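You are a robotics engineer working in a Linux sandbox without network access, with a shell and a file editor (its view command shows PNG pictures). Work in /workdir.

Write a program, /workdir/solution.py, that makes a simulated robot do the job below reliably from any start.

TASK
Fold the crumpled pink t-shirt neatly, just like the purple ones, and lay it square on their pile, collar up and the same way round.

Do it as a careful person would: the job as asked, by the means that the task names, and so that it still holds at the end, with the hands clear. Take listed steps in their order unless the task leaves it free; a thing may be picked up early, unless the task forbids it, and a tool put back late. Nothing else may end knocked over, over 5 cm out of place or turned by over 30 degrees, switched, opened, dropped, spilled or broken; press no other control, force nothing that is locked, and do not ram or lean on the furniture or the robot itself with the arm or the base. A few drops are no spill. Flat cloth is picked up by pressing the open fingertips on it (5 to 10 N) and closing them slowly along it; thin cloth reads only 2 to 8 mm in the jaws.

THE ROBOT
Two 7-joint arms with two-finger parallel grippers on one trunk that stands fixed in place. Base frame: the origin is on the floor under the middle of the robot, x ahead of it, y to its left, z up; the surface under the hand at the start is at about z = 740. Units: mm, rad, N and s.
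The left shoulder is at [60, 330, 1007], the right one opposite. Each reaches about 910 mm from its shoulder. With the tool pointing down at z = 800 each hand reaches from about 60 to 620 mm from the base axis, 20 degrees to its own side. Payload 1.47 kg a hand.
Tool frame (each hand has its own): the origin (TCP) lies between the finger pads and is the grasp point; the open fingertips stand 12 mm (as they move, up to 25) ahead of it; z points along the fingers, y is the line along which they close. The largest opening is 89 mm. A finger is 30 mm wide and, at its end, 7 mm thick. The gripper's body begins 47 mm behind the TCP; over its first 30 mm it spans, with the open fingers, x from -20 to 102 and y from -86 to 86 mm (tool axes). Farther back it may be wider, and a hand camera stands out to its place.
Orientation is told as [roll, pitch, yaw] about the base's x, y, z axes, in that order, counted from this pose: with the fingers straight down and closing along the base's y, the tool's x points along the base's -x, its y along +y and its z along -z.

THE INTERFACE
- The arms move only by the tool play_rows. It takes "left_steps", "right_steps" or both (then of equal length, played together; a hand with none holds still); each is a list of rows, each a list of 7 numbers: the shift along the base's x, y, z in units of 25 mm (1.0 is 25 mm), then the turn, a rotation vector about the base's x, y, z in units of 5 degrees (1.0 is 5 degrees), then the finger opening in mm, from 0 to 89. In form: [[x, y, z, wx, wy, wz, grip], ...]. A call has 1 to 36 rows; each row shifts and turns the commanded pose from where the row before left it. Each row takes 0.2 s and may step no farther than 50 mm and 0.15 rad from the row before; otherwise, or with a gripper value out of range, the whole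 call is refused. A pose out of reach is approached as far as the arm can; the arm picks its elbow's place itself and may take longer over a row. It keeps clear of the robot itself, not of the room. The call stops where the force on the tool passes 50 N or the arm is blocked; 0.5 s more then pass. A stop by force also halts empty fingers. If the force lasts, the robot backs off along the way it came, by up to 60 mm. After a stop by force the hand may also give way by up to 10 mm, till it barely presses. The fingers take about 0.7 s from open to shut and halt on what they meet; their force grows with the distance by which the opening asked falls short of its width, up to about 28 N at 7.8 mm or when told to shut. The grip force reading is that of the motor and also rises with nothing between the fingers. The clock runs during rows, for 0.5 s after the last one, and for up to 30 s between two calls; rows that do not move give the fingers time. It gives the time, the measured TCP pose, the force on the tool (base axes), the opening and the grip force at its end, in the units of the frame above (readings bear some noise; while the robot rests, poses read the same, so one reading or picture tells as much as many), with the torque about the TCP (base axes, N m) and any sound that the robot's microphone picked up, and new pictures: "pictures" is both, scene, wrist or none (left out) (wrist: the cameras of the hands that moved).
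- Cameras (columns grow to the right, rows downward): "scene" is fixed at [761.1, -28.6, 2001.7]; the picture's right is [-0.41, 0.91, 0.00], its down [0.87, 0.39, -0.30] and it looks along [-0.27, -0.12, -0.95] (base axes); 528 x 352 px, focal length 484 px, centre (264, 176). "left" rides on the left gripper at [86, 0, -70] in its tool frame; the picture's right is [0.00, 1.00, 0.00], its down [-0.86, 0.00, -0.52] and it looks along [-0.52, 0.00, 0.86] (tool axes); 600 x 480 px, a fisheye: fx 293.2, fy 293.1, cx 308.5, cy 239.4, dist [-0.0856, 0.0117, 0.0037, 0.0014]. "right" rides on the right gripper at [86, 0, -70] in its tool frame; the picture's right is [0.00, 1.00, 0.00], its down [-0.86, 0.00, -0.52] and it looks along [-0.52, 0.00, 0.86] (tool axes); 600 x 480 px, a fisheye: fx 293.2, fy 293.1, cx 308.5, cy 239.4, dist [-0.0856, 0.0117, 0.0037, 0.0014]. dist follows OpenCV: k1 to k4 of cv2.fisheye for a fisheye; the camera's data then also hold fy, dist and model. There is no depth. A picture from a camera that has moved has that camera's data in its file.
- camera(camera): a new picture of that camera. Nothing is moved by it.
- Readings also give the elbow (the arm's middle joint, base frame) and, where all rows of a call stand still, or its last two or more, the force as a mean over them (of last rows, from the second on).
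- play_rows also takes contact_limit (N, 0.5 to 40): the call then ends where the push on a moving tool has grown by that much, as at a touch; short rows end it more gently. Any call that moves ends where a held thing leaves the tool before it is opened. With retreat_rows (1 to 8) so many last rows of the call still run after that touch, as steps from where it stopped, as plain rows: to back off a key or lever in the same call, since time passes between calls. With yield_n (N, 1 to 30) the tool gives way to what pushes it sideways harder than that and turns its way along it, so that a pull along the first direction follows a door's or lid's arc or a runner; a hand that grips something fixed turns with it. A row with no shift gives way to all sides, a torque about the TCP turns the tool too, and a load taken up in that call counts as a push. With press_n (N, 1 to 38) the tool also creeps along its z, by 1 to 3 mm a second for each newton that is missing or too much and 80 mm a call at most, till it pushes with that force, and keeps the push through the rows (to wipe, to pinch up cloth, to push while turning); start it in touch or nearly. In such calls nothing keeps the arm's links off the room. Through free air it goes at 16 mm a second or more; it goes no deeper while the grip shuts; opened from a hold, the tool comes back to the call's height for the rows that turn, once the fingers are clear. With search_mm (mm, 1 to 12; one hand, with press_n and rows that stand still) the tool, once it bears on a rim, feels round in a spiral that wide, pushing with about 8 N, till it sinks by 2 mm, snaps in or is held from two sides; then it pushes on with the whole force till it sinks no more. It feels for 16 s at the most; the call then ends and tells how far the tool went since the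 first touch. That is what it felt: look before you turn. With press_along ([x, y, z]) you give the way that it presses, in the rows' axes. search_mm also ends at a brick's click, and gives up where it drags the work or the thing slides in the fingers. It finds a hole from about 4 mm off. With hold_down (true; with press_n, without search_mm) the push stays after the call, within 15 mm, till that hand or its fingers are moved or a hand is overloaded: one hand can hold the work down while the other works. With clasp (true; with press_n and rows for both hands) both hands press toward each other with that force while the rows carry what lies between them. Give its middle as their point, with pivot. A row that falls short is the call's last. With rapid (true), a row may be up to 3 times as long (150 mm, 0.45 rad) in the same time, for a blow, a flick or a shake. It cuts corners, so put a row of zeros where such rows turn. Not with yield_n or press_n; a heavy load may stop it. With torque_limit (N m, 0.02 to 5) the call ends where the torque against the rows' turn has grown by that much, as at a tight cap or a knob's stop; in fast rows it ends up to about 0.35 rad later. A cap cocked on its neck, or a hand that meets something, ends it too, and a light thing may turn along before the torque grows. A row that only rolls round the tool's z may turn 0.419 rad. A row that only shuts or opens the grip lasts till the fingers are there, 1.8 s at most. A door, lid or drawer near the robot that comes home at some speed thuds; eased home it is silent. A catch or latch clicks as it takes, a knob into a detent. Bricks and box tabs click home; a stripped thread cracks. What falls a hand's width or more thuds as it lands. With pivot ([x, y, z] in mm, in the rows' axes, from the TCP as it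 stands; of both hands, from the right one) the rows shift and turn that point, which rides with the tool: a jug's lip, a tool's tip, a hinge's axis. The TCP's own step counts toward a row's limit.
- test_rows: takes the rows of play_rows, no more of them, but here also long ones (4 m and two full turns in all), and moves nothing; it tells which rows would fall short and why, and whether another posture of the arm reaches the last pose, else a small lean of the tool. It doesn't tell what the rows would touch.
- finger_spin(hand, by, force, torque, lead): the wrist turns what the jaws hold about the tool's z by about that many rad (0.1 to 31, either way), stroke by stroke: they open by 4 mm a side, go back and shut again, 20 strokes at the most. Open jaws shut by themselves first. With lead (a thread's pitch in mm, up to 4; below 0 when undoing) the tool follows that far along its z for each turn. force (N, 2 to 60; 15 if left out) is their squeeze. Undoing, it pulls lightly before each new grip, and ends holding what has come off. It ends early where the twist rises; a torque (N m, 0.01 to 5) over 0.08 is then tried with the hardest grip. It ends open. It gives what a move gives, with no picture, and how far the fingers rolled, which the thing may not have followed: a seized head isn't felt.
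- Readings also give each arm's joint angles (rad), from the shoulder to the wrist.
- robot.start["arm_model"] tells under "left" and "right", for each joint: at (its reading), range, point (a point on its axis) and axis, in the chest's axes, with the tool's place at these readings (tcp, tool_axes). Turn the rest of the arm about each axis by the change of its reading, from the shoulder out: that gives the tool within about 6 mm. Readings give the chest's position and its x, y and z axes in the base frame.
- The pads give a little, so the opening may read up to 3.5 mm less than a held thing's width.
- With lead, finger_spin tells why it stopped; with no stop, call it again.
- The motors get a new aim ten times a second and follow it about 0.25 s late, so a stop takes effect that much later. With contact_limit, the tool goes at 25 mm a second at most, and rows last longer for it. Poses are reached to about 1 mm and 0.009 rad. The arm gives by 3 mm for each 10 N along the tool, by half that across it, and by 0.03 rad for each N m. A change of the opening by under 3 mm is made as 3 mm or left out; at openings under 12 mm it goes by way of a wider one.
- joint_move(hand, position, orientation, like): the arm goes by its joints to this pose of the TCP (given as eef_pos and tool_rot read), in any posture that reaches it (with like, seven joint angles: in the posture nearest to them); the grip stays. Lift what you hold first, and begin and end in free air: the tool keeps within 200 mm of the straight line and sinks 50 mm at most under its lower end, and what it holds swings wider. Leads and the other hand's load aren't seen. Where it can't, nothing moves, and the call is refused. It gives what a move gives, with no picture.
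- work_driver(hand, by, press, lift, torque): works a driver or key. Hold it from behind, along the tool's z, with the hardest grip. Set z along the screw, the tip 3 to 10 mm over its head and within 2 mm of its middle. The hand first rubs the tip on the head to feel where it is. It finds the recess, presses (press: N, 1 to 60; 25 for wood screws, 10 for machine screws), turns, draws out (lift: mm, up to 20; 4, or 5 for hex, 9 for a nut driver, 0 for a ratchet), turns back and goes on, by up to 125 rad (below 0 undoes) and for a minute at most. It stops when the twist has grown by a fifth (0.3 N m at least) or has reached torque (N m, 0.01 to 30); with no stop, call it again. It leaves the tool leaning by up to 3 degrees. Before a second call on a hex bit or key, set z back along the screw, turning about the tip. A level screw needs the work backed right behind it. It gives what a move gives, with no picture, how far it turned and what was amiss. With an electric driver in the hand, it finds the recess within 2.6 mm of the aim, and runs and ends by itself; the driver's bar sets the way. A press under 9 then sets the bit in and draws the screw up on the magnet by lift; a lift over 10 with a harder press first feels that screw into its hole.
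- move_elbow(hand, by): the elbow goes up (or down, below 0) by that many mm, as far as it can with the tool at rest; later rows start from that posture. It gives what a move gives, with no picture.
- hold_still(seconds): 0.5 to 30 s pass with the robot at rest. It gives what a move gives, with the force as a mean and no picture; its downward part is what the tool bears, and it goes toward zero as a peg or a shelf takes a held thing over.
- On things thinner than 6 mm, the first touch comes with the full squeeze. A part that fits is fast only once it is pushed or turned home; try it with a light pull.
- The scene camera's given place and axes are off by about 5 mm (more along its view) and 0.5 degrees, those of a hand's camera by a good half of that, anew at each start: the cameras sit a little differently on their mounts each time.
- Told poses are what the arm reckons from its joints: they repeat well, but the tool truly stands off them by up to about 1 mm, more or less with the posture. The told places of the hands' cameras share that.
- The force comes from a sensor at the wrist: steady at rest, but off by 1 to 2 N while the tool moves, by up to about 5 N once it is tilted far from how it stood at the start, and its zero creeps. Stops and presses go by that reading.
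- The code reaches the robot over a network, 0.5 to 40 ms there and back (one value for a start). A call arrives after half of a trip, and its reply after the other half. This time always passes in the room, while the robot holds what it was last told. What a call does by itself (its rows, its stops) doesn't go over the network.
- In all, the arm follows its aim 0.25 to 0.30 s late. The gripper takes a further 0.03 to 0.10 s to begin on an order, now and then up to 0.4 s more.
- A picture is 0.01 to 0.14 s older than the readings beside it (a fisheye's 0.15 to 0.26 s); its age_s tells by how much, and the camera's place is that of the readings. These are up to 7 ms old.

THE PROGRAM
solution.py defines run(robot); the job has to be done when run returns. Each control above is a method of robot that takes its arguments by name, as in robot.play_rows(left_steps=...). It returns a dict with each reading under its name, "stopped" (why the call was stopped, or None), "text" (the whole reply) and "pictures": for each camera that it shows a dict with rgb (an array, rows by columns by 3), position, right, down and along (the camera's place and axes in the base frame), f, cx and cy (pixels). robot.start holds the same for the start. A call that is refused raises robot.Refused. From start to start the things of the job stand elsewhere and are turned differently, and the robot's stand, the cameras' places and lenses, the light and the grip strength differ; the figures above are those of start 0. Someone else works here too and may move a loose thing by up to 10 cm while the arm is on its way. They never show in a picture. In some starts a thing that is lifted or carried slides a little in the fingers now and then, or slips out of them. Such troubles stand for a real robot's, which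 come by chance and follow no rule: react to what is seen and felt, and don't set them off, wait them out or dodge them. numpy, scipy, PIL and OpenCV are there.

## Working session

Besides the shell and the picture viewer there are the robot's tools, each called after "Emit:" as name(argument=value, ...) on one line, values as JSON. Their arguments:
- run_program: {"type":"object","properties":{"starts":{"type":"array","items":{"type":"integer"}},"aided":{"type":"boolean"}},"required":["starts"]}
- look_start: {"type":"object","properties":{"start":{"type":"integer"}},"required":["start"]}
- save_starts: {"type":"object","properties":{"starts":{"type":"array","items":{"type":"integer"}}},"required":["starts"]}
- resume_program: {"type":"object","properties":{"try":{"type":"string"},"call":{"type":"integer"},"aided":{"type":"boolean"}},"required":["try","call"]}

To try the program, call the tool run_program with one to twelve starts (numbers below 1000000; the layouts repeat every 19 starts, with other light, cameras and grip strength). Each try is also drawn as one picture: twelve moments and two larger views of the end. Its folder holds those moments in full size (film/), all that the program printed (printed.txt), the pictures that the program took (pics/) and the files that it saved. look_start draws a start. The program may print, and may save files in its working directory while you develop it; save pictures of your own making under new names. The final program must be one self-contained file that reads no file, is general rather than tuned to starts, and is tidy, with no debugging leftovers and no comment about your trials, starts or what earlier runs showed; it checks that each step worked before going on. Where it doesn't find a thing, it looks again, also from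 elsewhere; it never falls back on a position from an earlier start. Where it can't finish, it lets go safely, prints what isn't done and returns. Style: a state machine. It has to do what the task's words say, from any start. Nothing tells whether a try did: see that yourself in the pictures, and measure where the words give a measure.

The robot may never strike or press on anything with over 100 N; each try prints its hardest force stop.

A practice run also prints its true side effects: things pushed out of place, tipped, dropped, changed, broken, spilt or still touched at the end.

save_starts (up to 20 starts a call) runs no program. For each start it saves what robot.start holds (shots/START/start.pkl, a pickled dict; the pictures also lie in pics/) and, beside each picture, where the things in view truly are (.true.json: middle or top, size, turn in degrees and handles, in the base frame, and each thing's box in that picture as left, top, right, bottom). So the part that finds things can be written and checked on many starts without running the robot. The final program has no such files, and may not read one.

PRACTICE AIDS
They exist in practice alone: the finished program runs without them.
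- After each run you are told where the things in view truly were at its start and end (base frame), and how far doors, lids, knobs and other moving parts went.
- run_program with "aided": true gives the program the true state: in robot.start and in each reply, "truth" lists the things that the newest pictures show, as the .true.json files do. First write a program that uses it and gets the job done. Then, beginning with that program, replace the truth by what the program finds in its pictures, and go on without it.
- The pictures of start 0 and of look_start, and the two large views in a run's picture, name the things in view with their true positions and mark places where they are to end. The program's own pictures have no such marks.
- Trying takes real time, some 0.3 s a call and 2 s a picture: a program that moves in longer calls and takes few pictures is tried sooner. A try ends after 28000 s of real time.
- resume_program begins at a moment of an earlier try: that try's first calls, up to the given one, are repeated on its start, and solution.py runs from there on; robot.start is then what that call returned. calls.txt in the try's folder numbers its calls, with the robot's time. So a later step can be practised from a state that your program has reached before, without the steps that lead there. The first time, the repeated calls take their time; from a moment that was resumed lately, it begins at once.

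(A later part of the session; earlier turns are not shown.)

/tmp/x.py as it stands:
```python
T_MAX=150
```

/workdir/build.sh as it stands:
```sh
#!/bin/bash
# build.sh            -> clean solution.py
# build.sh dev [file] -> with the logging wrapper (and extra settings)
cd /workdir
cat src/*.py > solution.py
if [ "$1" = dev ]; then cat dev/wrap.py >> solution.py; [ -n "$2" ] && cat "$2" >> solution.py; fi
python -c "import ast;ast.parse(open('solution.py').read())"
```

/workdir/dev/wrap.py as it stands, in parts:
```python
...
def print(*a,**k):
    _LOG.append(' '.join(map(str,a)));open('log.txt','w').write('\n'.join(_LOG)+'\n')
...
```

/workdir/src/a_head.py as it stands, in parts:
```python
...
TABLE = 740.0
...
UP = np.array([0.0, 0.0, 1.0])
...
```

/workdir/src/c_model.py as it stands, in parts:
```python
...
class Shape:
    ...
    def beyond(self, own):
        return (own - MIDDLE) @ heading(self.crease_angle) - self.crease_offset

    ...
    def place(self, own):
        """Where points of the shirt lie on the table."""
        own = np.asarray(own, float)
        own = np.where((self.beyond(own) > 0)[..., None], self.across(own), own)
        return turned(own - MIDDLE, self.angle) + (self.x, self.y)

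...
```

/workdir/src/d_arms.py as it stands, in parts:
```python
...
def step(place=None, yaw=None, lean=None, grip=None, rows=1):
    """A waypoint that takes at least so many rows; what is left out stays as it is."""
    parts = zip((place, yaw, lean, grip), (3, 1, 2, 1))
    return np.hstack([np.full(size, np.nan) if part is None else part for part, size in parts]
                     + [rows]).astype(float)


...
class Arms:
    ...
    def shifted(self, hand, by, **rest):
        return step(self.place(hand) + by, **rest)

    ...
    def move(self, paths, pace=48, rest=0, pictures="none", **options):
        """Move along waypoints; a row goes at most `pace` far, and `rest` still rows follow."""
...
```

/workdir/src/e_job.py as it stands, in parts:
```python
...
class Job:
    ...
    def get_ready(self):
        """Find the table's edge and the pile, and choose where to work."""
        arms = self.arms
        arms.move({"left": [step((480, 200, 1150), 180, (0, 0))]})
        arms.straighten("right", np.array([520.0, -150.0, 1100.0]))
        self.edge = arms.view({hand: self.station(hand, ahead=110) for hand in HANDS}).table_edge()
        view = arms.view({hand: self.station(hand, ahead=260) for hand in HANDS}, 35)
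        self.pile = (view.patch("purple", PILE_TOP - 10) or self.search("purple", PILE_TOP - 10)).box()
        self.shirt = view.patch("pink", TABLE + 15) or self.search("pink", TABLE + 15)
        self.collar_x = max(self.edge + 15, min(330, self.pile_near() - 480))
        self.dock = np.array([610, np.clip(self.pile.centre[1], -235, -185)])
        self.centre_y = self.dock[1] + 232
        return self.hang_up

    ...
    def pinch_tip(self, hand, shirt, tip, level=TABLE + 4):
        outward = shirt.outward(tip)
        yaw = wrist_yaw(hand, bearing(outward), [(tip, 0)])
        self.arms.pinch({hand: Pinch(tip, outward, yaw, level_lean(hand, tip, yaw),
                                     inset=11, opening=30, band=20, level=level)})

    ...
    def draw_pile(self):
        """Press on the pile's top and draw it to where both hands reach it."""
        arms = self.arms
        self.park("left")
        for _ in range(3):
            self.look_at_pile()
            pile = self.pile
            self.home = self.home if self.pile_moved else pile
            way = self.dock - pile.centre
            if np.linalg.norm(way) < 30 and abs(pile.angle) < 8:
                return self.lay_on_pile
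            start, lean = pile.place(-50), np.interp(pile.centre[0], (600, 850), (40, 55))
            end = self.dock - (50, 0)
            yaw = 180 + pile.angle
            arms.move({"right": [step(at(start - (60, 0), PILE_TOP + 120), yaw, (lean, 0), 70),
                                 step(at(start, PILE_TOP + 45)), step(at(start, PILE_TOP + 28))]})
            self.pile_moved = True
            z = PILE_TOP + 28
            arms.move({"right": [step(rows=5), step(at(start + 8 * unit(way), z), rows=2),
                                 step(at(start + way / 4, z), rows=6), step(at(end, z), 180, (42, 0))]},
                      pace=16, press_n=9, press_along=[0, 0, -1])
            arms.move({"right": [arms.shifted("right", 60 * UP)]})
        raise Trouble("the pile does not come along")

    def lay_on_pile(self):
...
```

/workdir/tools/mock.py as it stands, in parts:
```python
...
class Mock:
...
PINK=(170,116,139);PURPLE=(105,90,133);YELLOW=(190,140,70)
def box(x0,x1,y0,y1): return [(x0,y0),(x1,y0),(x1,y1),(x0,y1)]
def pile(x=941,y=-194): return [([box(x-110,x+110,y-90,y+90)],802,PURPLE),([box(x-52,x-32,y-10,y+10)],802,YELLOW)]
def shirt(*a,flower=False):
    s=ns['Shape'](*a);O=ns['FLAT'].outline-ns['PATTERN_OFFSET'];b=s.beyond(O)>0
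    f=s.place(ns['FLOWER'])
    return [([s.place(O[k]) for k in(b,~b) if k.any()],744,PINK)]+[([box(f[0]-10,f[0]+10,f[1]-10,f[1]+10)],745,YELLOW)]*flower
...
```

View /workdir/view/m.png

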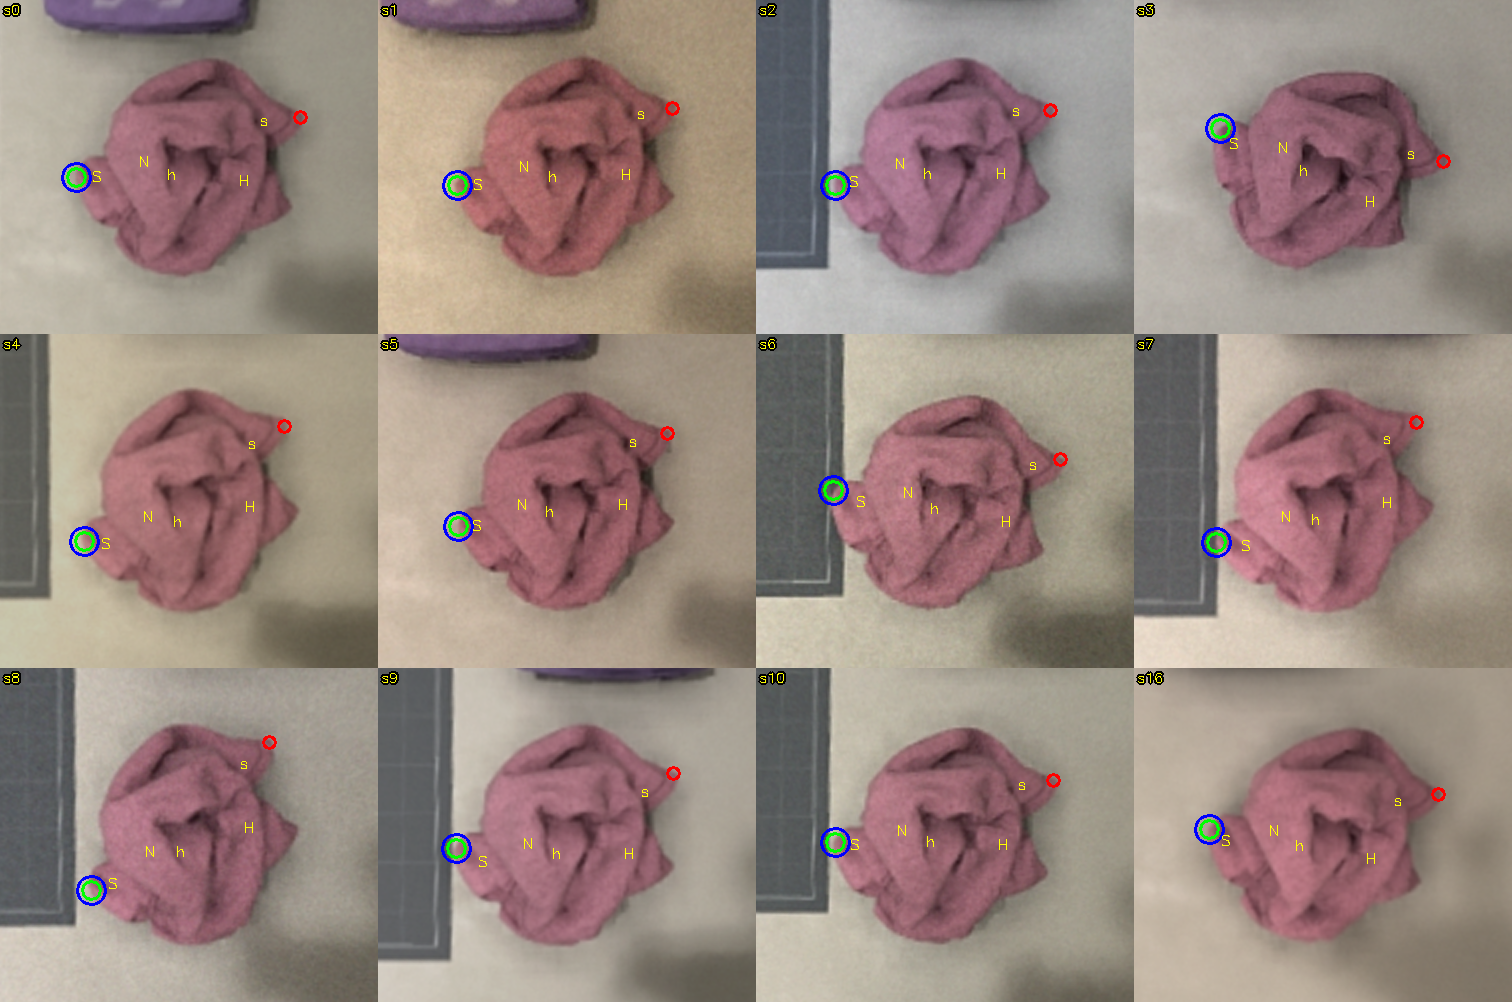

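```bash
cd /workdir; sed -i 's/inset=11, opening=30, band=20, level=level/inset=9, band=20, level=level/' src/e_job.py; python - <<'E'
s=open('/workdir/src/e_job.py').read()
s=s.replace('''"pink", TABLE + 15)
        arms.move({"left": [step((430, 500, 1150), 180, (0, 0))]})
''','''"pink", TABLE + 15)
''')
open('/workdir/src/e_job.py','w').write(s)
s=open('/workdir/tools/mock.py').read()
s=s[:s.index("def shirt(")]+'''def petals(f,z): return [([box(f[0]+d-2,f[0]+d+2,f[1]-30,f[1]+30) for d in(-30,0,30)],z,(200,195,200))]
def shirt(*a,flower=False,clip=None):
    s=ns['Shape'](*a);O=ns['FLAT'].outline-ns['PATTERN_OFFSET'];b=s.beyond(O)>0
    if clip: O=np.c_[O[:,0],np.clip(O[:,1],*[np.interp(O[:,0],(0,300),c) for c in clip])]
    return [([s.place(O[k]) for k in(b,~b) if k.any()],744,PINK)]+petals(s.place(ns['FLOWER']),745)*flower
def go(scenes):
    ns['run'](Mock(scenes));print(open('/tmp/log.txt').read())
_play=Mock.play_rows
def play(s,**kw):
    r=_play(s,**kw)
    rows=kw.get('right_steps',[])
    if len(rows)>12 and max(abs(x[2]) for x in rows)<0.01 and s.r['right_eef_pos'][2]<850 and rows[-1][6]>60 and len(s.scenes)>1: s.scenes.pop(0)
    return r
Mock.play_rows=play
if __name__=='__main__':
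    F=(550,40,180,0,400);pk=[([box(335,560,-53,133)],755,PINK)]
    on=lambda x:[([box(x-112,x+112,-287,-101)],832,PINK)]+petals((x-40,-194),833)
    go([pile()+x for x in([([[(450,-280),(600,-200),(560,150),(480,100)]],744,PINK)],shirt(590,0,0,0,98,flower=True),shirt(620,0,218,139,52),shirt(*F),
        shirt(*F,clip=((-300,-300),(160,93))),shirt(*F,clip=((-300,-300),(93,93))),shirt(*F,clip=((-160,-93),(93,93))),shirt(*F,clip=((-93,-93),(93,93))),pk)]+[pile(610)+pk,pile(610)+on(610),pile()+on(941)])
'''
open('/workdir/tools/mock.py','w').write(s)
E
echo "T_MAX=260" > /tmp/x.py; ./build.sh dev /tmp/x.py; python tools/mock.py | sed 's/ F\[[^]]*\]//g; s/ e\[[^]]*\] q\[[^]]*\]//g; s/ real=[0-9]*//' | cut -c1-200
```

```text
== get_ready
#1 t=5.1 n=23 dt=5.1  L[480,200,1150,180,0,0] w88.8
#2 t=7.1 n=0 dt=2.0  R[520,-150,1100,180,0,0] w88.8
#3 t=8.6 n=5 dt=1.5 PIC L[440,140,1220,180,12,0] w89.0 R[440,-140,1220,180,12,0] w89.0
#4 t=10.1 n=5 dt=1.5 PIC L[590,140,1220,180,35,0] w89.0 R[590,-140,1220,180,35,0] w89.0
   box [ 947. -197.] 0.0 228 184 fill 0.98
== hang_up
#5 t=12.4 n=9 dt=2.3  L[430,500,1150,180,0,0] w89.0
#6 t=13.7 n=4 dt=1.3 PIC R[508,-92,1190,180,14,0] w89.0
#7 t=16.0 n=9 dt=2.3 PIC R[558,142,897,156,0,0] w28.0
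   border [558. 142.] out 66 along 4.9 shift [0.5 5.2]
#8 t=17.1 n=3 dt=1.1  R[555,139,772,156,0,0] w28.0
#9 t=18.4 n=4 dt=1.3  R[555,139,772,156,0,0] w5.0
#10 t=21.9 n=15 dt=3.5  R[516,240,1245,180,28,35] w5.0
#11 t=26.0 n=18 dt=4.1  R[516,-290,775,180,0,0] w5.0
== stretch
#12 t=28.3 n=9 dt=2.3 PIC L[486,150,1150,180,12,0] w89.0
#13 t=30.2 n=7 dt=1.9 PIC L[558,146,897,153,0,0] w28.0
   border [558. 146.] out 63 along 1.3 shift [0.6 1.1]
#14 t=31.3 n=3 dt=1.1  L[555,139,772,153,0,0] w28.0
#15 t=32.6 n=4 dt=1.3  L[555,139,772,153,0,0] w5.0
== hang_and_lay [700  40] -1 305 
#16 t=35.3 n=11 dt=2.7  L[450,250,1105,180,0,0] w5.0 R[450,-170,1105,180,0,0] w5.0
#17 t=36.6 n=4 dt=1.3  L[380,250,1105,180,0,0] w5.0 R[380,-170,1105,180,0,0] w5.0
#18 t=40.1 n=15 dt=3.5  L[700,250,772,180,0,0] w5.0 R[700,-170,772,180,0,0] w5.0
#19 t=41.8 n=6 dt=1.7  L[700,250,889,180,0,0] w24.0 R[700,-170,889,180,0,0] w24.0
== survey
#20 t=43.7 n=7 dt=1.9  L[496,285,1120,180,0,0] w24.0 R[496,-215,1120,180,0,0] w24.0
#21 t=45.7 n=0 dt=2.0  R[496,-215,1120,180,0,0] w24.0
#22 t=47.2 n=5 dt=1.5 PIC L[496,175,1220,180,12,0] w89.0 R[496,-105,1220,180,12,0] w89.0
   fit [592.0, 0.2, 360.0, 0.1, 94.1, 0.4, 3.3, 3.2] area 106132.0
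== spread
#23 t=51.5 n=19 dt=4.3 PIC L[378,156,897,43,0,0] w28.0 R[376,-154,897,313,0,0] w28.0
   border [378. 156.] out 133 along 0.5 shift [-1.4 -0.5]
   border [ 376. -154.] out -137 along 0.3 shift [-1.2  0.8]
#24 t=52.6 n=3 dt=1.1  L[383,148,772,43,0,0] w28.0 R[382,-146,772,313,0,0] w28.0
#25 t=53.9 n=4 dt=1.3  L[383,148,772,43,0,0] w5.0 R[382,-146,772,313,0,0] w5.0
== hang_and_lay [771.  35.] -1 427.0  0
#26 t=57.4 n=15 dt=3.5  L[450,177,1197,133,0,0] w5.0 R[450,-107,1197,223,0,0] w5.0
#27 t=59.1 n=6 dt=1.7  L[329,177,1197,133,0,0] w5.0 R[329,-107,1197,223,0,0] w5.0
#28 t=63.2 n=18 dt=4.1  L[771,177,772,133,8,-2] w5.0 R[771,-107,772,223,12,4] w5.0
#29 t=64.9 n=6 dt=1.7  L[771,177,889,133,8,-2] w24.0 R[771,-107,889,223,12,4] w24.0
== survey
#30 t=67.0 n=8 dt=2.1  L[496,285,1120,180,0,0] w24.0 R[496,-215,1120,180,0,0] w24.0
#31 t=69.0 n=0 dt=2.0  R[496,-215,1120,180,0,0] w24.0
#32 t=70.5 n=5 dt=1.5 PIC L[496,175,1220,180,12,0] w89.0 R[496,-105,1220,180,12,0] w89.0
   fit [621.9, -0.1, 218.4, 138.5, 49.8, 0.5, 2.7, 6.6] area 91992.0
== spread
#33 t=73.4 n=12 dt=2.9 PIC L[406,-18,897,99,0,0] w28.0 R[556,-204,897,157,0,0] w28.0
   border [406. -18.] out -171 along 0.9 shift [-1.   0.7]
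   border [ 556. -204.] out -113 along 2.2 shift [-1.3 -1.8]
#34 t=74.5 n=3 dt=1.1  L[412,-16,772,99,0,0] w28.0 R[557,-199,772,157,0,0] w28.0
#35 t=75.8 n=4 dt=1.3  L[412,-16,772,99,0,0] w5.0 R[557,-199,772,157,0,0] w5.0
== hang_and_lay [374.  35.] 1 394.0  35
#36 t=79.3 n=15 dt=3.5  L[560,147,1164,26,0,0] w5.0 R[560,-77,1164,153,2,1] w5.0
#37 t=81.4 n=8 dt=2.1  L[783,147,1164,26,36,-9] w5.0 R[783,-77,1164,153,40,14] w5.0
#38 t=85.5 n=18 dt=4.1  L[374,147,772,61,0,0] w5.0 R[374,-77,772,118,0,0] w5.0
#39 t=87.2 n=6 dt=1.7  L[374,147,889,61,0,0] w24.0 R[374,-77,889,118,0,0] w24.0
== survey
#40 t=90.7 n=15 dt=3.5  L[496,285,1120,180,0,0] w24.0 R[496,-215,1120,180,0,0] w24.0
#41 t=92.7 n=0 dt=2.0  R[496,-215,1120,180,0,0] w24.0
#42 t=94.2 n=5 dt=1.5 PIC L[496,175,1220,180,12,0] w89.0 R[496,-105,1220,180,12,0] w89.0
   fit [549.8, 39.8, 180.0, 0.0, 400.0, 1.0, 3.3, 3.2] area 141260.0
== fold_right_side
#43 t=95.5 n=4 dt=1.3  L[481,345,1220,180,0,0] w89.0
#44 t=97.8 n=9 dt=2.3 PIC R[439,-200,898,180,6,0] w26.0
   border [ 452. -200.] out -90 along 2.6 shift [ 3.7 -2.6]
#45 t=98.9 n=3 dt=1.1  R[456,-193,773,180,6,0] w26.0
#46 t=100.2 n=4 dt=1.3  R[456,-193,773,180,6,0] w5.0
#47 t=103.3 n=13 dt=3.1  R[456,72,793,180,6,0] w5.0
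#48 t=105.0 n=6 dt=1.7  R[456,72,910,180,6,0] w22.0
#49 t=106.9 n=7 dt=1.9 PIC R[485,40,1190,180,14,0] w89.0
#50 t=109.4 n=10 dt=2.5 PIC R[716,-114,897,180,11,0] w26.0
   border [ 740. -114.] out -90 along 2.3 shift [ 2.3 -2.3]
#51 t=110.5 n=3 dt=1.1  R[742,-109,774,180,11,0] w26.0
#52 t=111.8 n=4 dt=1.3  R[742,-109,774,180,11,0] w5.0
#53 t=113.5 n=6 dt=1.7  R[742,-11,786,180,11,0] w5.0
#54 t=115.2 n=6 dt=1.7  R[742,-11,903,180,11,0] w22.0
#55 t=117.7 n=10 dt=2.5 PIC R[485,40,1190,180,14,0] w89.0
== fold_left_side
#56 t=119.6 n=7 dt=1.9  R[481,-275,1220,180,0,0] w89.0
#57 t=121.7 n=8 dt=2.1 PIC L[441,278,898,180,6,0] w26.0
   border [454. 278.] out 90 along 4.4 shift [0.8 4.4]
#58 t=122.8 n=3 dt=1.1  L[455,272,773,180,6,0] w26.0
#59 t=124.1 n=4 dt=1.3  L[455,272,773,180,6,0] w5.0
#60 t=127.2 n=13 dt=3.1  L[455,7,793,180,6,0] w5.0
#61 t=128.9 n=6 dt=1.7  L[455,7,910,180,6,0] w22.0
#62 t=130.8 n=7 dt=1.9 PIC L[485,40,1190,180,14,0] w89.0
#63 t=133.3 n=10 dt=2.5 PIC L[727,192,898,180,6,0] w26.0
   border [740. 192.] out 90 along 4.3 shift [2.7 4.3]
#64 t=134.4 n=3 dt=1.1  L[743,189,773,180,6,0] w26.0
#65 t=135.7 n=4 dt=1.3  L[743,189,773,180,6,0] w5.0
#66 t=137.4 n=6 dt=1.7  L[743,90,785,180,6,0] w5.0
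#67 t=139.1 n=6 dt=1.7  L[743,90,902,180,6,0] w22.0
#68 t=141.6 n=10 dt=2.5 PIC L[485,40,1190,180,14,0] w89.0
== fold_in_half
   box [551.  40.] 0.0 424 186 fill 0.97
#69 t=144.5 n=12 dt=2.9  L[631,235,1020,270,0,0] w89.0 R[631,-165,1020,90,0,0] w89.0
#70 t=146.2 n=6 dt=1.7 PIC L[747,149,893,270,8,-19] w28.0 R[747,-69,893,90,8,19] w28.0
   border [764. 108.] out 0 along 1.0 shift [1. 0.]
   border [764. -28.] out 0 along 1.0 shift [1. 0.]
#71 t=147.3 n=3 dt=1.1  L[756,108,776,270,8,-19] w28.0 R[756,-28,776,90,8,19] w28.0
#72 t=148.6 n=4 dt=1.3  L[756,108,776,270,8,-19] w5.0 R[756,-28,776,90,8,19] w5.0
#73 t=152.5 n=17 dt=3.9  L[398,108,800,270,8,-19] w5.0 R[398,-28,800,90,8,19] w5.0
#74 t=154.2 n=6 dt=1.7  L[398,108,917,270,8,-19] w22.0 R[398,-28,917,90,8,19] w22.0
#75 t=157.3 n=13 dt=3.1 PIC L[496,175,1220,180,12,0] w89.0 R[496,-105,1220,180,12,0] w89.0
   box [448.  40.] 0.0 226 186 fill 0.99
== draw_pile
#76 t=158.6 n=4 dt=1.3  L[481,345,1220,180,0,0] w89.0
#77 t=160.7 n=8 dt=2.1 PIC R[760,-197,1100,180,30,0] w89.0
   box [ 943. -194.] 0.0 224 186 fill 0.98
#78 t=163.0 n=9 dt=2.3  R[893,-194,830,180,55,0] w70.0
#79 t=169.3 n=29 dt=6.3  R[560,-197,830,180,42,0] w70.0
#80 t=170.2 n=2 dt=0.9  R[560,-197,890,180,42,0] w70.0
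#81 t=172.3 n=8 dt=2.1 PIC R[760,-194,1100,180,30,0] w89.0
#82 t=174.4 n=8 dt=2.1 PIC L[496,175,1220,180,12,0] w89.0 R[496,-105,1220,180,12,0] w89.0
   box [ 611. -197.] 0.0 224 184 fill 0.99
== lay_on_pile
#83 t=175.3 n=2 dt=0.9 PIC L[496,175,1220,180,12,0] w89.0 R[496,-105,1220,180,12,0] w89.0
   box [447.  40.] 0.0 228 190 fill 0.97
   box [447.  40.] 0.0 228 190 fill 0.97
#84 t=178.2 n=12 dt=2.9  L[431,205,1020,270,0,0] w89.0 R[431,-135,1020,90,0,0] w89.0
#85 t=179.7 n=5 dt=1.5 PIC L[334,142,902,270,0,-15] w54.0 R[334,-62,902,90,0,15] w54.0
   border [334. 110.] out -180 along -1.0 shift [1. 0.]
   border [334. -30.] out -180 along -1.0 shift [1. 0.]
#86 t=180.8 n=3 dt=1.1  L[359,110,781,270,0,-15] w54.0 R[359,-30,781,90,0,15] w54.0
#87 t=182.1 n=4 dt=1.3  L[359,110,781,270,0,-15] w5.0 R[359,-30,781,90,0,15] w5.0
#88 t=187.2 n=23 dt=5.1  L[502,-127,1045,270,10,-24] w5.0 R[502,-267,1045,90,0,12] w5.0
#89 t=190.5 n=14 dt=3.3  L[680,-127,848,270,10,-24] w5.0 R[680,-267,848,90,0,12] w5.0
#90 t=192.2 n=6 dt=1.7  L[680,-127,965,270,10,-24] w36.0 R[680,-267,965,90,0,12] w36.0
== check_stack
#91 t=195.1 n=12 dt=2.9  L[481,345,1220,180,0,0] w36.0
#92 t=198.2 n=13 dt=3.1 PIC R[546,-197,1190,180,14,0] w89.0
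   box [ 610. -194.] 0.0 226 190 fill 0.98
package Box(centre=array([ 610., -194.]), angle=np.float64(0.0), length=np.float64(226.0), width=np.float64(190.0)) pile Box(centre=array([ 611., -197.]), angle=np.float64(0.0), length=np.float64(224.
== return_pile
#93 t=198.9 n=1 dt=0.7  L[481,345,1220,180,0,0] w36.0
#94 t=199.8 n=2 dt=0.9 PIC R[546,-197,1190,180,14,0] w89.0
   box [ 610. -194.] 0.0 226 190 fill 0.98
#95 t=202.5 n=11 dt=2.7  R[454,-194,765,180,25,0] w89.0
#96 t=207.4 n=22 dt=4.9  R[806,-194,765,180,28,0] w89.0
#97 t=208.9 n=5 dt=1.5  R[746,-194,915,180,28,0] w89.0
#98 t=210.4 n=5 dt=1.5 PIC R[760,-194,1100,180,30,0] w89.0
   box [ 941. -194.] 0.0 228 186 fill 0.98
== finish
#99 t=212.3 n=7 dt=1.9  R[481,-275,1220,180,0,0] w89.0
END t 212.29999999999998 real 6 edge 316.0 collar 331.0 cy 35.0
```

```bash
cd /workdir; python - <<'E'
s=open('/workdir/src/e_job.py').read()
s=s.replace('''            arms.move({"right": [arms.shifted("right", 60 * UP)]})
''','''            arms.move({"right": [arms.shifted("right", 60 * UP)]})
            self.pile = replace(pile, centre=self.dock)
''')
open('/workdir/src/e_job.py','w').write(s)
E
echo "T_MAX=200" > /tmp/x.py; ./build.sh dev /tmp/x.py; python tools/mock.py | tail -1
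```

```text
(no output)
```

Emit:
run_program(starts=[0,1,2,3,4,5,6,7,8,14,10,16], aided=true)

```text
start 0: the program ran to its end; ended at 222 s after 93 calls; force stops 0; side effects: none; picture: runs/022_start0/film.png
truly, at the start (base frame, mm): pink t-shirt middle [659.0, -185.0, 772.0], its own corners (two of the hem, then the upper outer ends) [[641.0, -232.0, 741.0], [646.0, -167.0, 741.0], [645.0, -100.0, 741.0], [695.0, -251.0, 741.0]], the middle of its top edge [658.0, -142.0, 779.0], 19% lying open
truly, at the end (base frame, mm): pink t-shirt middle [439.0, 45.0, 755.0], its own corners (two of the hem, then the upper outer ends) [[360.0, 122.0, 776.0], [351.0, -69.0, 772.0], [447.0, 75.0, 756.0], [427.0, 13.0, 752.0]], the middle of its top edge [331.0, 36.0, 742.0], 28% lying open

start 1: the program did not end by itself; ended at 41 s after 16 calls; force stops 0; side effects: the physics blew up; bling tee is still touched; picture: runs/022_start1/film.png
truly, at the start (base frame, mm): pink t-shirt middle [657.0, -220.0, 772.0], its own corners (two of the hem, then the upper outer ends) [[644.0, -269.0, 741.0], [642.0, -203.0, 741.0], [635.0, -136.0, 741.0], [699.0, -283.0, 741.0]], the middle of its top edge [651.0, -177.0, 779.0], 18% lying open

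start 2: the program ran to its end; ended at 215 s after 89 calls; force stops 0; side effects: none; picture: runs/022_start2/film.png
truly, at the start (base frame, mm): pink t-shirt middle [669.0, -165.0, 773.0], its own corners (two of the hem, then the upper outer ends) [[655.0, -212.0, 741.0], [655.0, -147.0, 741.0], [647.0, -80.0, 741.0], [711.0, -227.0, 741.0]], the middle of its top edge [664.0, -121.0, 779.0], 19% lying open
truly, at the end (base frame, mm): pink t-shirt middle [614.0, 50.0, 746.0], its own corners (two of the hem, then the upper outer ends) [[410.0, -104.0, 752.0], [416.0, 196.0, 747.0], [701.0, 286.0, 748.0], [719.0, -187.0, 749.0]], the middle of its top edge [660.0, 53.0, 742.0], 77% lying open

start 3: the program ran to its end; ended at 209 s after 84 calls; force stops 0; side effects: none; picture: runs/022_start3/film.png
truly, at the start (base frame, mm): pink t-shirt middle [554.0, -276.0, 772.0], its own corners (two of the hem, then the upper outer ends) [[520.0, -313.0, 741.0], [548.0, -254.0, 741.0], [572.0, -191.0, 741.0], [563.0, -351.0, 741.0]], the middle of its top edge [568.0, -235.0, 779.0], 18% lying open; folded purple t-shirt middle [841.0, -193.0, 792.0], turned -90.0 degrees; folded purple t-shirt middle [847.0, -199.0, 771.0], turned -89.0 degrees; folded purple t-shirt middle [850.0, -195.0, 750.0], turned -91.0 degrees
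truly, at the end (base frame, mm): pink t-shirt middle [450.0, 45.0, 744.0], its own corners (two of the hem, then the upper outer ends) [[665.0, 210.0, 742.0], [671.0, -89.0, 751.0], [362.0, -184.0, 755.0], [340.0, 281.0, 745.0]], the middle of its top edge [255.0, 39.0, 742.0], 95% lying open

start 4: the program ran to its end; ended at 264 s after 109 calls; force stops 0; side effects: tee pile was pushed out of place; picture: runs/022_start4/film.png
truly, at the start (base frame, mm): pink t-shirt middle [613.0, -184.0, 772.0], its own corners (two of the hem, then the upper outer ends) [[609.0, -234.0, 741.0], [596.0, -170.0, 741.0], [576.0, -105.0, 741.0], [666.0, -237.0, 741.0]], the middle of its top edge [600.0, -143.0, 779.0], 18% lying open
truly, at the end (base frame, mm): pink t-shirt middle [875.0, -205.0, 821.0], its own corners (two of the hem, then the upper outer ends) [[990.0, -137.0, 803.0], [949.0, -253.0, 816.0], [884.0, -194.0, 837.0], [880.0, -236.0, 807.0]], the middle of its top edge [949.0, -220.0, 824.0], 26% lying open

start 5: the program ran to its end; ended at 259 s after 112 calls; force stops 0; side effects: tee pile was pushed out of place; picture: runs/022_start5/film.png
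truly, at the start (base frame, mm): pink t-shirt middle [601.0, -268.0, 772.0], its own corners (two of the hem, then the upper outer ends) [[592.0, -317.0, 741.0], [585.0, -252.0, 741.0], [573.0, -186.0, 741.0], [648.0, -327.0, 741.0]], the middle of its top edge [592.0, -226.0, 779.0], 19% lying open
truly, at the end (base frame, mm): pink t-shirt middle [616.0, -210.0, 818.0], its own corners (two of the hem, then the upper outer ends) [[708.0, -130.0, 822.0], [711.0, -245.0, 815.0], [622.0, -170.0, 834.0], [608.0, -239.0, 807.0]], the middle of its top edge [697.0, -210.0, 820.0], 27% lying open; folded purple t-shirt middle [615.0, -190.0, 792.0], turned -90.0 degrees; folded purple t-shirt middle [620.0, -197.0, 771.0], turned -89.0 degrees; folded purple t-shirt middle [624.0, -193.0, 750.0], turned -92.0 degrees

start 6: the program ran to its end; ended at 298 s after 120 calls; force stops 0; side effects: none; picture: runs/022_start6/film.png
truly, at the start (base frame, mm): pink t-shirt middle [611.0, -100.0, 772.0], its own corners (two of the hem, then the upper outer ends) [[588.0, -144.0, 741.0], [600.0, -80.0, 741.0], [606.0, -13.0, 741.0], [639.0, -169.0, 741.0]], the middle of its top edge [614.0, -56.0, 779.0], 18% lying open
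truly, at the end (base frame, mm): pink t-shirt middle [453.0, 23.0, 754.0], its own corners (two of the hem, then the upper outer ends) [[349.0, 114.0, 747.0], [362.0, -14.0, 760.0], [461.0, 37.0, 747.0], [433.0, -6.0, 751.0]], the middle of its top edge [335.0, 4.0, 742.0], 32% lying open

start 7: the program ran to its end; ended at 272 s after 119 calls; force stops 0; side effects: none; picture: runs/022_start7/film.png
truly, at the start (base frame, mm): pink t-shirt middle [630.0, -103.0, 772.0], its own corners (two of the hem, then the upper outer ends) [[628.0, -153.0, 741.0], [612.0, -89.0, 741.0], [589.0, -26.0, 741.0], [685.0, -154.0, 741.0]], the middle of its top edge [615.0, -62.0, 779.0], 18% lying open
truly, at the end (base frame, mm): pink t-shirt middle [434.0, 38.0, 753.0], its own corners (two of the hem, then the upper outer ends) [[357.0, 111.0, 771.0], [363.0, -37.0, 760.0], [416.0, 50.0, 750.0], [399.0, 36.0, 756.0]], the middle of its top edge [303.0, 40.0, 743.0], 32% lying open

start 8: the program ran to its end; ended at 214 s after 88 calls; force stops 0; side effects: none; picture: runs/022_start8/film.png
truly, at the start (base frame, mm): pink t-shirt middle [608.0, -111.0, 772.0], its own corners (two of the hem, then the upper outer ends) [[611.0, -161.0, 741.0], [589.0, -100.0, 741.0], [560.0, -39.0, 741.0], [668.0, -157.0, 741.0]], the middle of its top edge [589.0, -72.0, 779.0], 19% lying open
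truly, at the end (base frame, mm): pink t-shirt middle [618.0, 61.0, 746.0], its own corners (two of the hem, then the upper outer ends) [[418.0, -75.0, 752.0], [450.0, 216.0, 742.0], [645.0, 279.0, 742.0], [710.0, -183.0, 750.0]], the middle of its top edge [626.0, 40.0, 742.0], 71% lying open

start 14: the program ran to its end; ended at 242 s after 102 calls; force stops 0; side effects: tee pile was pushed out of place; picture: runs/022_start14/film.png
truly, at the start (base frame, mm): pink t-shirt middle [671.0, -324.0, 772.0], its own corners (two of the hem, then the upper outer ends) [[665.0, -374.0, 741.0], [654.0, -309.0, 741.0], [638.0, -244.0, 741.0], [721.0, -380.0, 741.0]], the middle of its top edge [660.0, -282.0, 779.0], 18% lying open
truly, at the end (base frame, mm): pink t-shirt middle [612.0, -239.0, 819.0], its own corners (two of the hem, then the upper outer ends) [[683.0, -162.0, 817.0], [698.0, -314.0, 815.0], [620.0, -199.0, 822.0], [638.0, -281.0, 813.0]], the middle of its top edge [668.0, -263.0, 826.0], 25% lying open; folded purple t-shirt middle [616.0, -239.0, 792.0], turned -90.0 degrees; folded purple t-shirt middle [622.0, -245.0, 771.0], turned -89.0 degrees; folded purple t-shirt middle [626.0, -241.0, 750.0], turned -92.0 degrees

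start 10: the program ran to its end; ended at 299 s after 122 calls; force stops 0; side effects: tee pile was pushed out of place; picture: runs/022_start10/film.png
truly, at the start (base frame, mm): pink t-shirt middle [646.0, -165.0, 772.0], its own corners (two of the hem, then the upper outer ends) [[630.0, -212.0, 741.0], [633.0, -147.0, 741.0], [630.0, -79.0, 741.0], [684.0, -230.0, 741.0]], the middle of its top edge [643.0, -121.0, 779.0], 18% lying open
truly, at the end (base frame, mm): pink t-shirt middle [594.0, -219.0, 807.0], its own corners (two of the hem, then the upper outer ends) [[714.0, -118.0, 817.0], [736.0, -240.0, 814.0], [583.0, -173.0, 830.0], [445.0, -178.0, 741.0]], the middle of its top edge [609.0, -308.0, 805.0], 38% lying open; folded purple t-shirt middle [623.0, -194.0, 792.0], turned -92.0 degrees; folded purple t-shirt middle [627.0, -203.0, 771.0], turned -91.0 degrees; folded purple t-shirt middle [632.0, -199.0, 750.0], turned -94.0 degrees

start 16: the program ran to its end; ended at 296 s after 124 calls; force stops 0; side effects: none; picture: runs/022_start16/film.png
truly, at the start (base frame, mm): pink t-shirt middle [574.0, -363.0, 772.0], its own corners (two of the hem, then the upper outer ends) [[552.0, -407.0, 741.0], [563.0, -343.0, 741.0], [568.0, -276.0, 741.0], [604.0, -432.0, 741.0]], the middle of its top edge [577.0, -319.0, 779.0], 19% lying open
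truly, at the end (base frame, mm): pink t-shirt middle [397.0, 6.0, 752.0], its own corners (two of the hem, then the upper outer ends) [[319.0, 62.0, 771.0], [310.0, -47.0, 759.0], [384.0, 35.0, 753.0], [373.0, -25.0, 757.0]], the middle of its top edge [265.0, 2.0, 742.0], 32% lying open
```

```bash
cd /workdir; cat > tools/brief.sh <<'E'
#!/bin/bash
# brief.sh RUN starts...
r=$1; shift
for s in "$@"; do echo "--- $s"; grep -E "^==|Trouble|fit|END|STOPPED|Error|box|Not done" runs/${r}_start$s/log.txt | grep -v "hang_and_lay\|== survey\|^package" | sed 's/^ *//; s/== //; s/area [0-9.]*//; s/, /,/g; s/  */ /g' | tr '\n' '|' | cut -c1-1500; echo; done
E
chmod +x tools/brief.sh; tools/brief.sh 022 0 1 2 3 4 5 6 7 8 10 14 16; tail -12 runs/022_start1/log.txt | sed 's/ e\[[^]]*\] q\[[^]]*\]//g' | cut -c1-250; tail -3 runs/022_start1/calls.txt | cut -c1-300
```

```text
--- 0
get_ready|box [ 885. -140.] 0.0 224 186 fill 0.92|hang_up|stretch|fit [602.4,41.0,357.3,0.0,400.0,6.8,25.9,15.1] |spread|fit [543.0,34.2,180.3,0.0,400.0,3.4,23.7,16.7] |spread|fit [531.2,45.7,178.6,0.0,400.0,4.1,12.1,40.5] |spread|fit [509.0,41.9,180.4,0.0,400.0,1.9,10.1,8.7] |fold_right_side|STOPPED stopped in row 8 (right hand): the arm was blocked (forearm on something outside); the commanded pose is now the measured one|Trouble: stopped in row 8 (right hand): the arm was blocked (forearm on something outside); the commanded pose is now the measured one|let_go|fit [508.9,41.5,180.3,0.0,400.0,1.9,9.5,8.9] |fold_right_side|fold_left_side|fold_in_half|box [512. 40.] 0.0 422 218 fill 0.84|box [432. 35.8] -3.0 207 229 fill 0.83|Trouble: the shirt is not folded neatly|let_go|END t 222.2 real 1394 edge 270.0 collar 293.0 cy 47.0|

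--- 1
get_ready|box [ 881. -141.] 0.0 224 184 fill 0.92|hang_up|stretch|STOPPED stopped in row 1: the simulation cannot go on; the commanded pose is now the measured one|Trouble: stopped in row 1: the simulation cannot go on; the commanded pose is now the measured one|let_go|

--- 2
get_ready|box [ 928. -190.] 0.0 226 186 fill 0.93|hang_up|stretch|fit [690.1,35.2,225.6,134.7,27.5,3.4,18.3,21.1] |spread|fit [547.4,43.0,180.3,108.2,115.2,6.5,42.2,17.8] |hang_up|stretch|fit [642.6,13.9,6.7,352.5,65.6,2.0,15.4,12.7] |hang_up|stretch|fit [670.4,57.4,63.8,296.7,53.1,1.5,7.4,8.4] |hang_up|stretch|fit [621.5,50.2,0.7,2.2,109.1,2.2,5.9,20.5] |hang_up|END t 214.9 real 1460 edge 314.0 collar 330 cy 42.0|

--- 3
get_ready|box [ 836. -186.] 0.0 218 186 fill 0.92|hang_up|stretch|fit [701.5,31.3,316.3,42.4,-14.7,3.9,31.2,18.7] |hang_up|stretch|fit [573.4,22.8,5.9,348.4,121.6,5.6,25.0,26.5] |hang_up|stretch|fit [584.5,15.1,218.2,139.8,65.5,2.6,6.2,28.9] |spread|fit [457.1,48.0,178.7,0.0,400.0,4.3,18.7,12.8] |spread|fit [454.2,45.8,181.3,0.0,400.0,4.2,18.8,8.9] |spread|fit [455.9,49.2,181.2,0.0,400.0,3.6,15.4,10.5] |spread|END t 209.3 real 1389 edge 224.0 collar 247.0 cy 46.0|

--- 4
get_ready|box [ 886. -188.] 0.0 222 186 fill 0.93|hang_up|stretch|fit [605.5,37.1,357.2,1.6,117.4,2.2,16.6,18.9] |spread|fit [551.5,22.4,186.3,0.0,400.0,4.7,28.9,76.2] |spread|fit [518.3,50.0,181.2,0.0,400.0,3.4,9.0,64.5] |spread|fit [514.5,48.6,181.9,0.0,400.0,3.7,8.1,65.1] |fold_right_side|fold_left_side|fold_in_half|box [514.1 53.5] 1.5 429 209 fill 0.9|box [432. 53.] 0.0 222 208 fill 0.92|draw_pile|box [ 891. -195.] 0.0 216 180 fill 0.91|box [ 613. -187.] 0.0 216 180 fill 0.92|lay_on_pile|box [431. 54.] 0.0 224 210 fill 0.93|box [431. 54.] 0.0 224 210 fill 0.93|check_stack|box [ 631. -193.7] -1.0 206 196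 fill 0.86|return_pile|box [ 631. -193.7] -1.0 206 196 fill 0.87|box [ 886. -207.4] -2.5 200 199 fill 0.86|finish|END t 264.1 real 1613 edge 270.0 collar 295.0 cy 44.0|

--- 5
get_ready|box [ 836. -192.] 0.0 222 186 fill 0.93|hang_up|stretch|fit [620.8,43.2,233.1,129.5,46.8,3.8,42.9,15.1] |spread|fit [450.7,50.8,173.9,0.0,400.0,9.2,38.9,24.5] |spread|fit [487.8,32.5,181.9,0.0,400.0,3.7,7.6,44.6] |spread|fit [458.3,42.5,180.2,0.0,400.0,2.3,8.0,13.1] |fold_right_side|fold_left_side|fold_in_half|box [464. 44.] 0.0 434 218 fill 0.88|box [385.1 41.7] -2.0 223 212 fill 0.91|draw_pile|box [ 836. -196.] 0.0 214 178 fill 0.91|box [ 610. -193.] 0.0 214 180 fill 0.91|lay_on_pile|box [384.8 41.4] -2.5 227 213 fill 0.9|box [384.8 41.4] -2.5 227 213 fill 0.9|check_stack|box [ 623.6 -205.7] 9.5 216 192 fill 0.83|return_pile|box [ 625. -205.2] 4.5 206 201 fill 0.84|STOPPED stopped in row 6 (right hand): the arm was blocked; the commanded pose is now the measured one|Trouble: stopped in row 6 (right hand): the arm was blocked; the commanded pose is now the measured one|let_go|END t 259.5 real 1629 edge 218.0 collar 245.0 cy 40.0|

--- 6
get_ready|box [ 890. -138.] 0.0 226 186 fill 0.93|hang_up|stretch|fit [617.2,43.3,2.2,357.8,114.0,3.7,39.6,41.6] |spread|fit [571.9,43.7,185.6,0.0,400.0,7.6,39.7,29.6] |spread|fit [516.6,55.0,178.2,0.0,400.0,7.1,18.1,63.3] |spread|fit [510.0,39.1,179.8,0.0,400.0,4.7,15.4,43.3] |spread|fit [505.6,37.3,179.1,0.0,400.0,4.9,15.5,33.7] |spread|fit [504.1,36.5,178.5,0.0,400.0,4.2,16.9,24.9] |spread|fit [505.0,37.5,179.1,0.0,400.0,3.7,13.6,22.2] |fold_right_side|fold_left_side|fold_in_half|box [513. 38.] 0.0 420 218 fill 0.91|box [448. 33.] 0.0 222 232 fill 0.88|Trouble: the shirt is not folded neatly|let_go|END t 297.9 real 1908 edge 270.0 collar 297.0 cy 47.0|

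--- 7
get_ready|box [ 890. -139.] 0.0 226 188 fill 0.92|hang_up|stretch|fit [668.3,55.3,228.9,132.1,52.0,2.0,17.6,6.1] |hang_up|stretch|fit [762.4,44.8,317.6,43.2,-39.9,2.3,7.5,32.6] |spread|fit [511.2,52.2,178.0,0.0,400.0,5.4,21.6,48.2] |spread|fit [511.6,42.6,179.3,0.0,400.0,5.0,21.0,44.0] |spread|fit [512.0,45.2,179.5,0.0,400.0,3.8,19.4,44.3] |spread|fit [507.9,43.9,179.6,0.0,400.0,3.8,18.7,41.8] |spread|fit [506.4,43.1,178.6,0.0,400.0,4.6,17.2,49.4] |fold_right_side|fold_left_side|fold_in_half|box [517.6 40.9] 0.5 436 221 fill 0.87|box [426.5 41.1] -2.5 239 220 fill 0.86|Trouble: the shirt is not folded neatly|let_go|END t 271.6 real 1756 edge 272.0 collar 297.0 cy 47.0|

--- 8
get_ready|box [ 883.2 -139.2] 1.0 225 187 fill 0.91|hang_up|stretch|fit [697.8,25.6,223.5,136.6,26.4,3.7,18.8,20.8] |spread|fit [501.0,53.1,176.3,0.0,400.0,7.4,37.3,48.7] |hang_up|stretch|fit [652.6,16.9,4.0,355.2,57.9,1.8,10.6,15.5] |hang_up|stretch|fit [765.5,57.1,117.7,241.4,-42.5,0.9,9.8,5.5] |hang_up|stretch|fit [645.4,63.4,354.1,8.2,79.4,2.6,17.4,18.3] |hang_up|END t 214.1 real 1564 edge 264.0 collar 290.56616865119486 cy 47.0|

--- 10
get_ready|box [ 929. -194.] 0.0 228 186 fill 0.92|hang_up|stretch|fit [599.1,44.1,354.8,5.2,124.7,2.4,19.0,12.7] |spread|fit [585.5,10.0,184.8,0.0,400.0,4.4,30.3,50.3] |spread|fit [549.3,38.8,181.1,0.0,400.0,3.7,25.8,10.0] |spread|fit [544.9,39.2,179.7,0.0,400.0,3.4,22.3,10.8] |spread|fit [545.4,40.7,180.6,0.0,400.0,2.8,15.4,32.0] |spread|fit [542.3,42.8,181.2,0.0,400.0,3.6,11.1,46.1] |fold_right_side|fold_left_side|fold_in_half|box [546.2 49.1] 1.0 429 221 fill 0.88|box [470.1 53.7] 4.0 218 215 fill 0.9|draw_pile|box [ 929. -195.] 0.0 212 176 fill 0.92|box [ 618. -195.] 0.0 218 180 fill 0.91|lay_on_pile|box [467. 51.] 0.0 224 212 fill 0.9|box [467. 51.] 0.0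 224 212 fill 0.9|check_stack|box [ 608.3 -209.6] 11.0 275 202 fill 0.82|take_off|END t 298.8 real 1796 edge 316.0 collar 331.0 cy 38.0|

--- 14
get_ready|box [ 933. -240.] 0.0 228 190 fill 0.92|hang_up|stretch|fit [646.7,49.1,222.4,136.0,67.8,2.4,13.1,19.1] |spread|fit [547.5,0.4,180.0,0.0,400.0,2.5,16.0,26.3] |spread|fit [546.6,-1.5,180.8,0.0,400.0,2.1,14.8,11.5] |spread|fit [544.6,-0.2,182.1,0.0,400.0,1.9,12.9,12.9] |fold_right_side|fold_left_side|fold_in_half|box [556. 0.] 0.0 430 214 fill 0.9|box [467. 0.] 0.0 240 210 fill 0.89|draw_pile|box [ 934. -241.] 0.0 218 180 fill 0.92|box [ 612. -239.] 0.0 218 180 fill 0.92|lay_on_pile|box [466. 1.] 0.0 242 212 fill 0.89|box [466. 1.] 0.0 242 212 fill 0.89|Trouble: a hand did not get to its place|let_go|END t 242.0 real 1583 edge 318.0 collar 333.0 cy -3.0|

--- 16
get_ready|box [ 839. -289.] 0.0 220 196 fill 0.92|hang_up|stretch|fit [668.8,26.4,224.4,135.8,19.4,3.7,19.7,26.2] |hang_up|stretch|fit [595.6,25.9,224.4,128.4,94.7,3.2,11.3,30.0] |hang_up|stretch|fit [580.9,54.3,3.2,344.0,139.8,4.6,42.3,43.0] |spread|fit [507.8,-17.9,181.4,0.0,400.0,8.5,25.2,31.4] |spread|fit [472.0,-0.3,181.8,0.0,400.0,1.8,15.5,10.1] |spread|fit [462.9,2.8,180.7,0.0,400.0,1.9,9.2,11.6] |fold_right_side|fold_left_side|fold_in_half|box [470.2 9.4] 1.0 428 219 fill 0.9|box [390. 7.] 0.0 234 220 fill 0.9|Trouble: the shirt is not folded neatly|let_go|END t 296.0 real 1879 edge 224.0 collar 249.0 cy -3.0|

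    P [([897.0, -150.0, 771.0], -89.0)]
#13 t=36.1 n=7 dt=2.1 real=20 PIC L[428,170,898,184,0,0] F[0.1,0.3,0.3] w27.5
    T [[437, 172, 753], [367, 27, 744], [458, -280, 750], [575, 86, 743]] neck [508.0, -162.0, 742.0] open 0.48 top 781.0 corners [[409, -274, 750], [493, -288, 741], [571, 96, 744], [421, 164, 750]]
    P [([897.0, -150.0, 771.0], -89.0)]
   border [428. 170.] out 94 along -0.8 shift [-3.7 -1.1]
#14 t=37.3 n=3 dt=1.2 real=11  L[425,159,772,183,0,0] F[0.3,0.1,-0.3] w27.5
#15 t=38.8 n=4 dt=1.5 real=15  L[427,159,767,183,0,0] F[0.2,-1.1,5.4] w2.9
== hang_and_lay [699.  40.] -1 305 
#16 t=40.8 n=11 dt=2.0 real=49  L[445,252,1076,180,0,0] F[13.5,5.3,-3.1] w2.6 R[451,-189,1082,180,1,1] F[22.0,1.7,-1.1] w1.9
    STOPPED stopped in row 1: the simulation cannot go on; the commanded pose is now the measured one
Trouble: stopped in row 1: the simulation cannot go on; the commanded pose is now the measured one
== let_go
14 37.3 s play_rows
15 38.8 s play_rows
16 40.8 s play_rows
```

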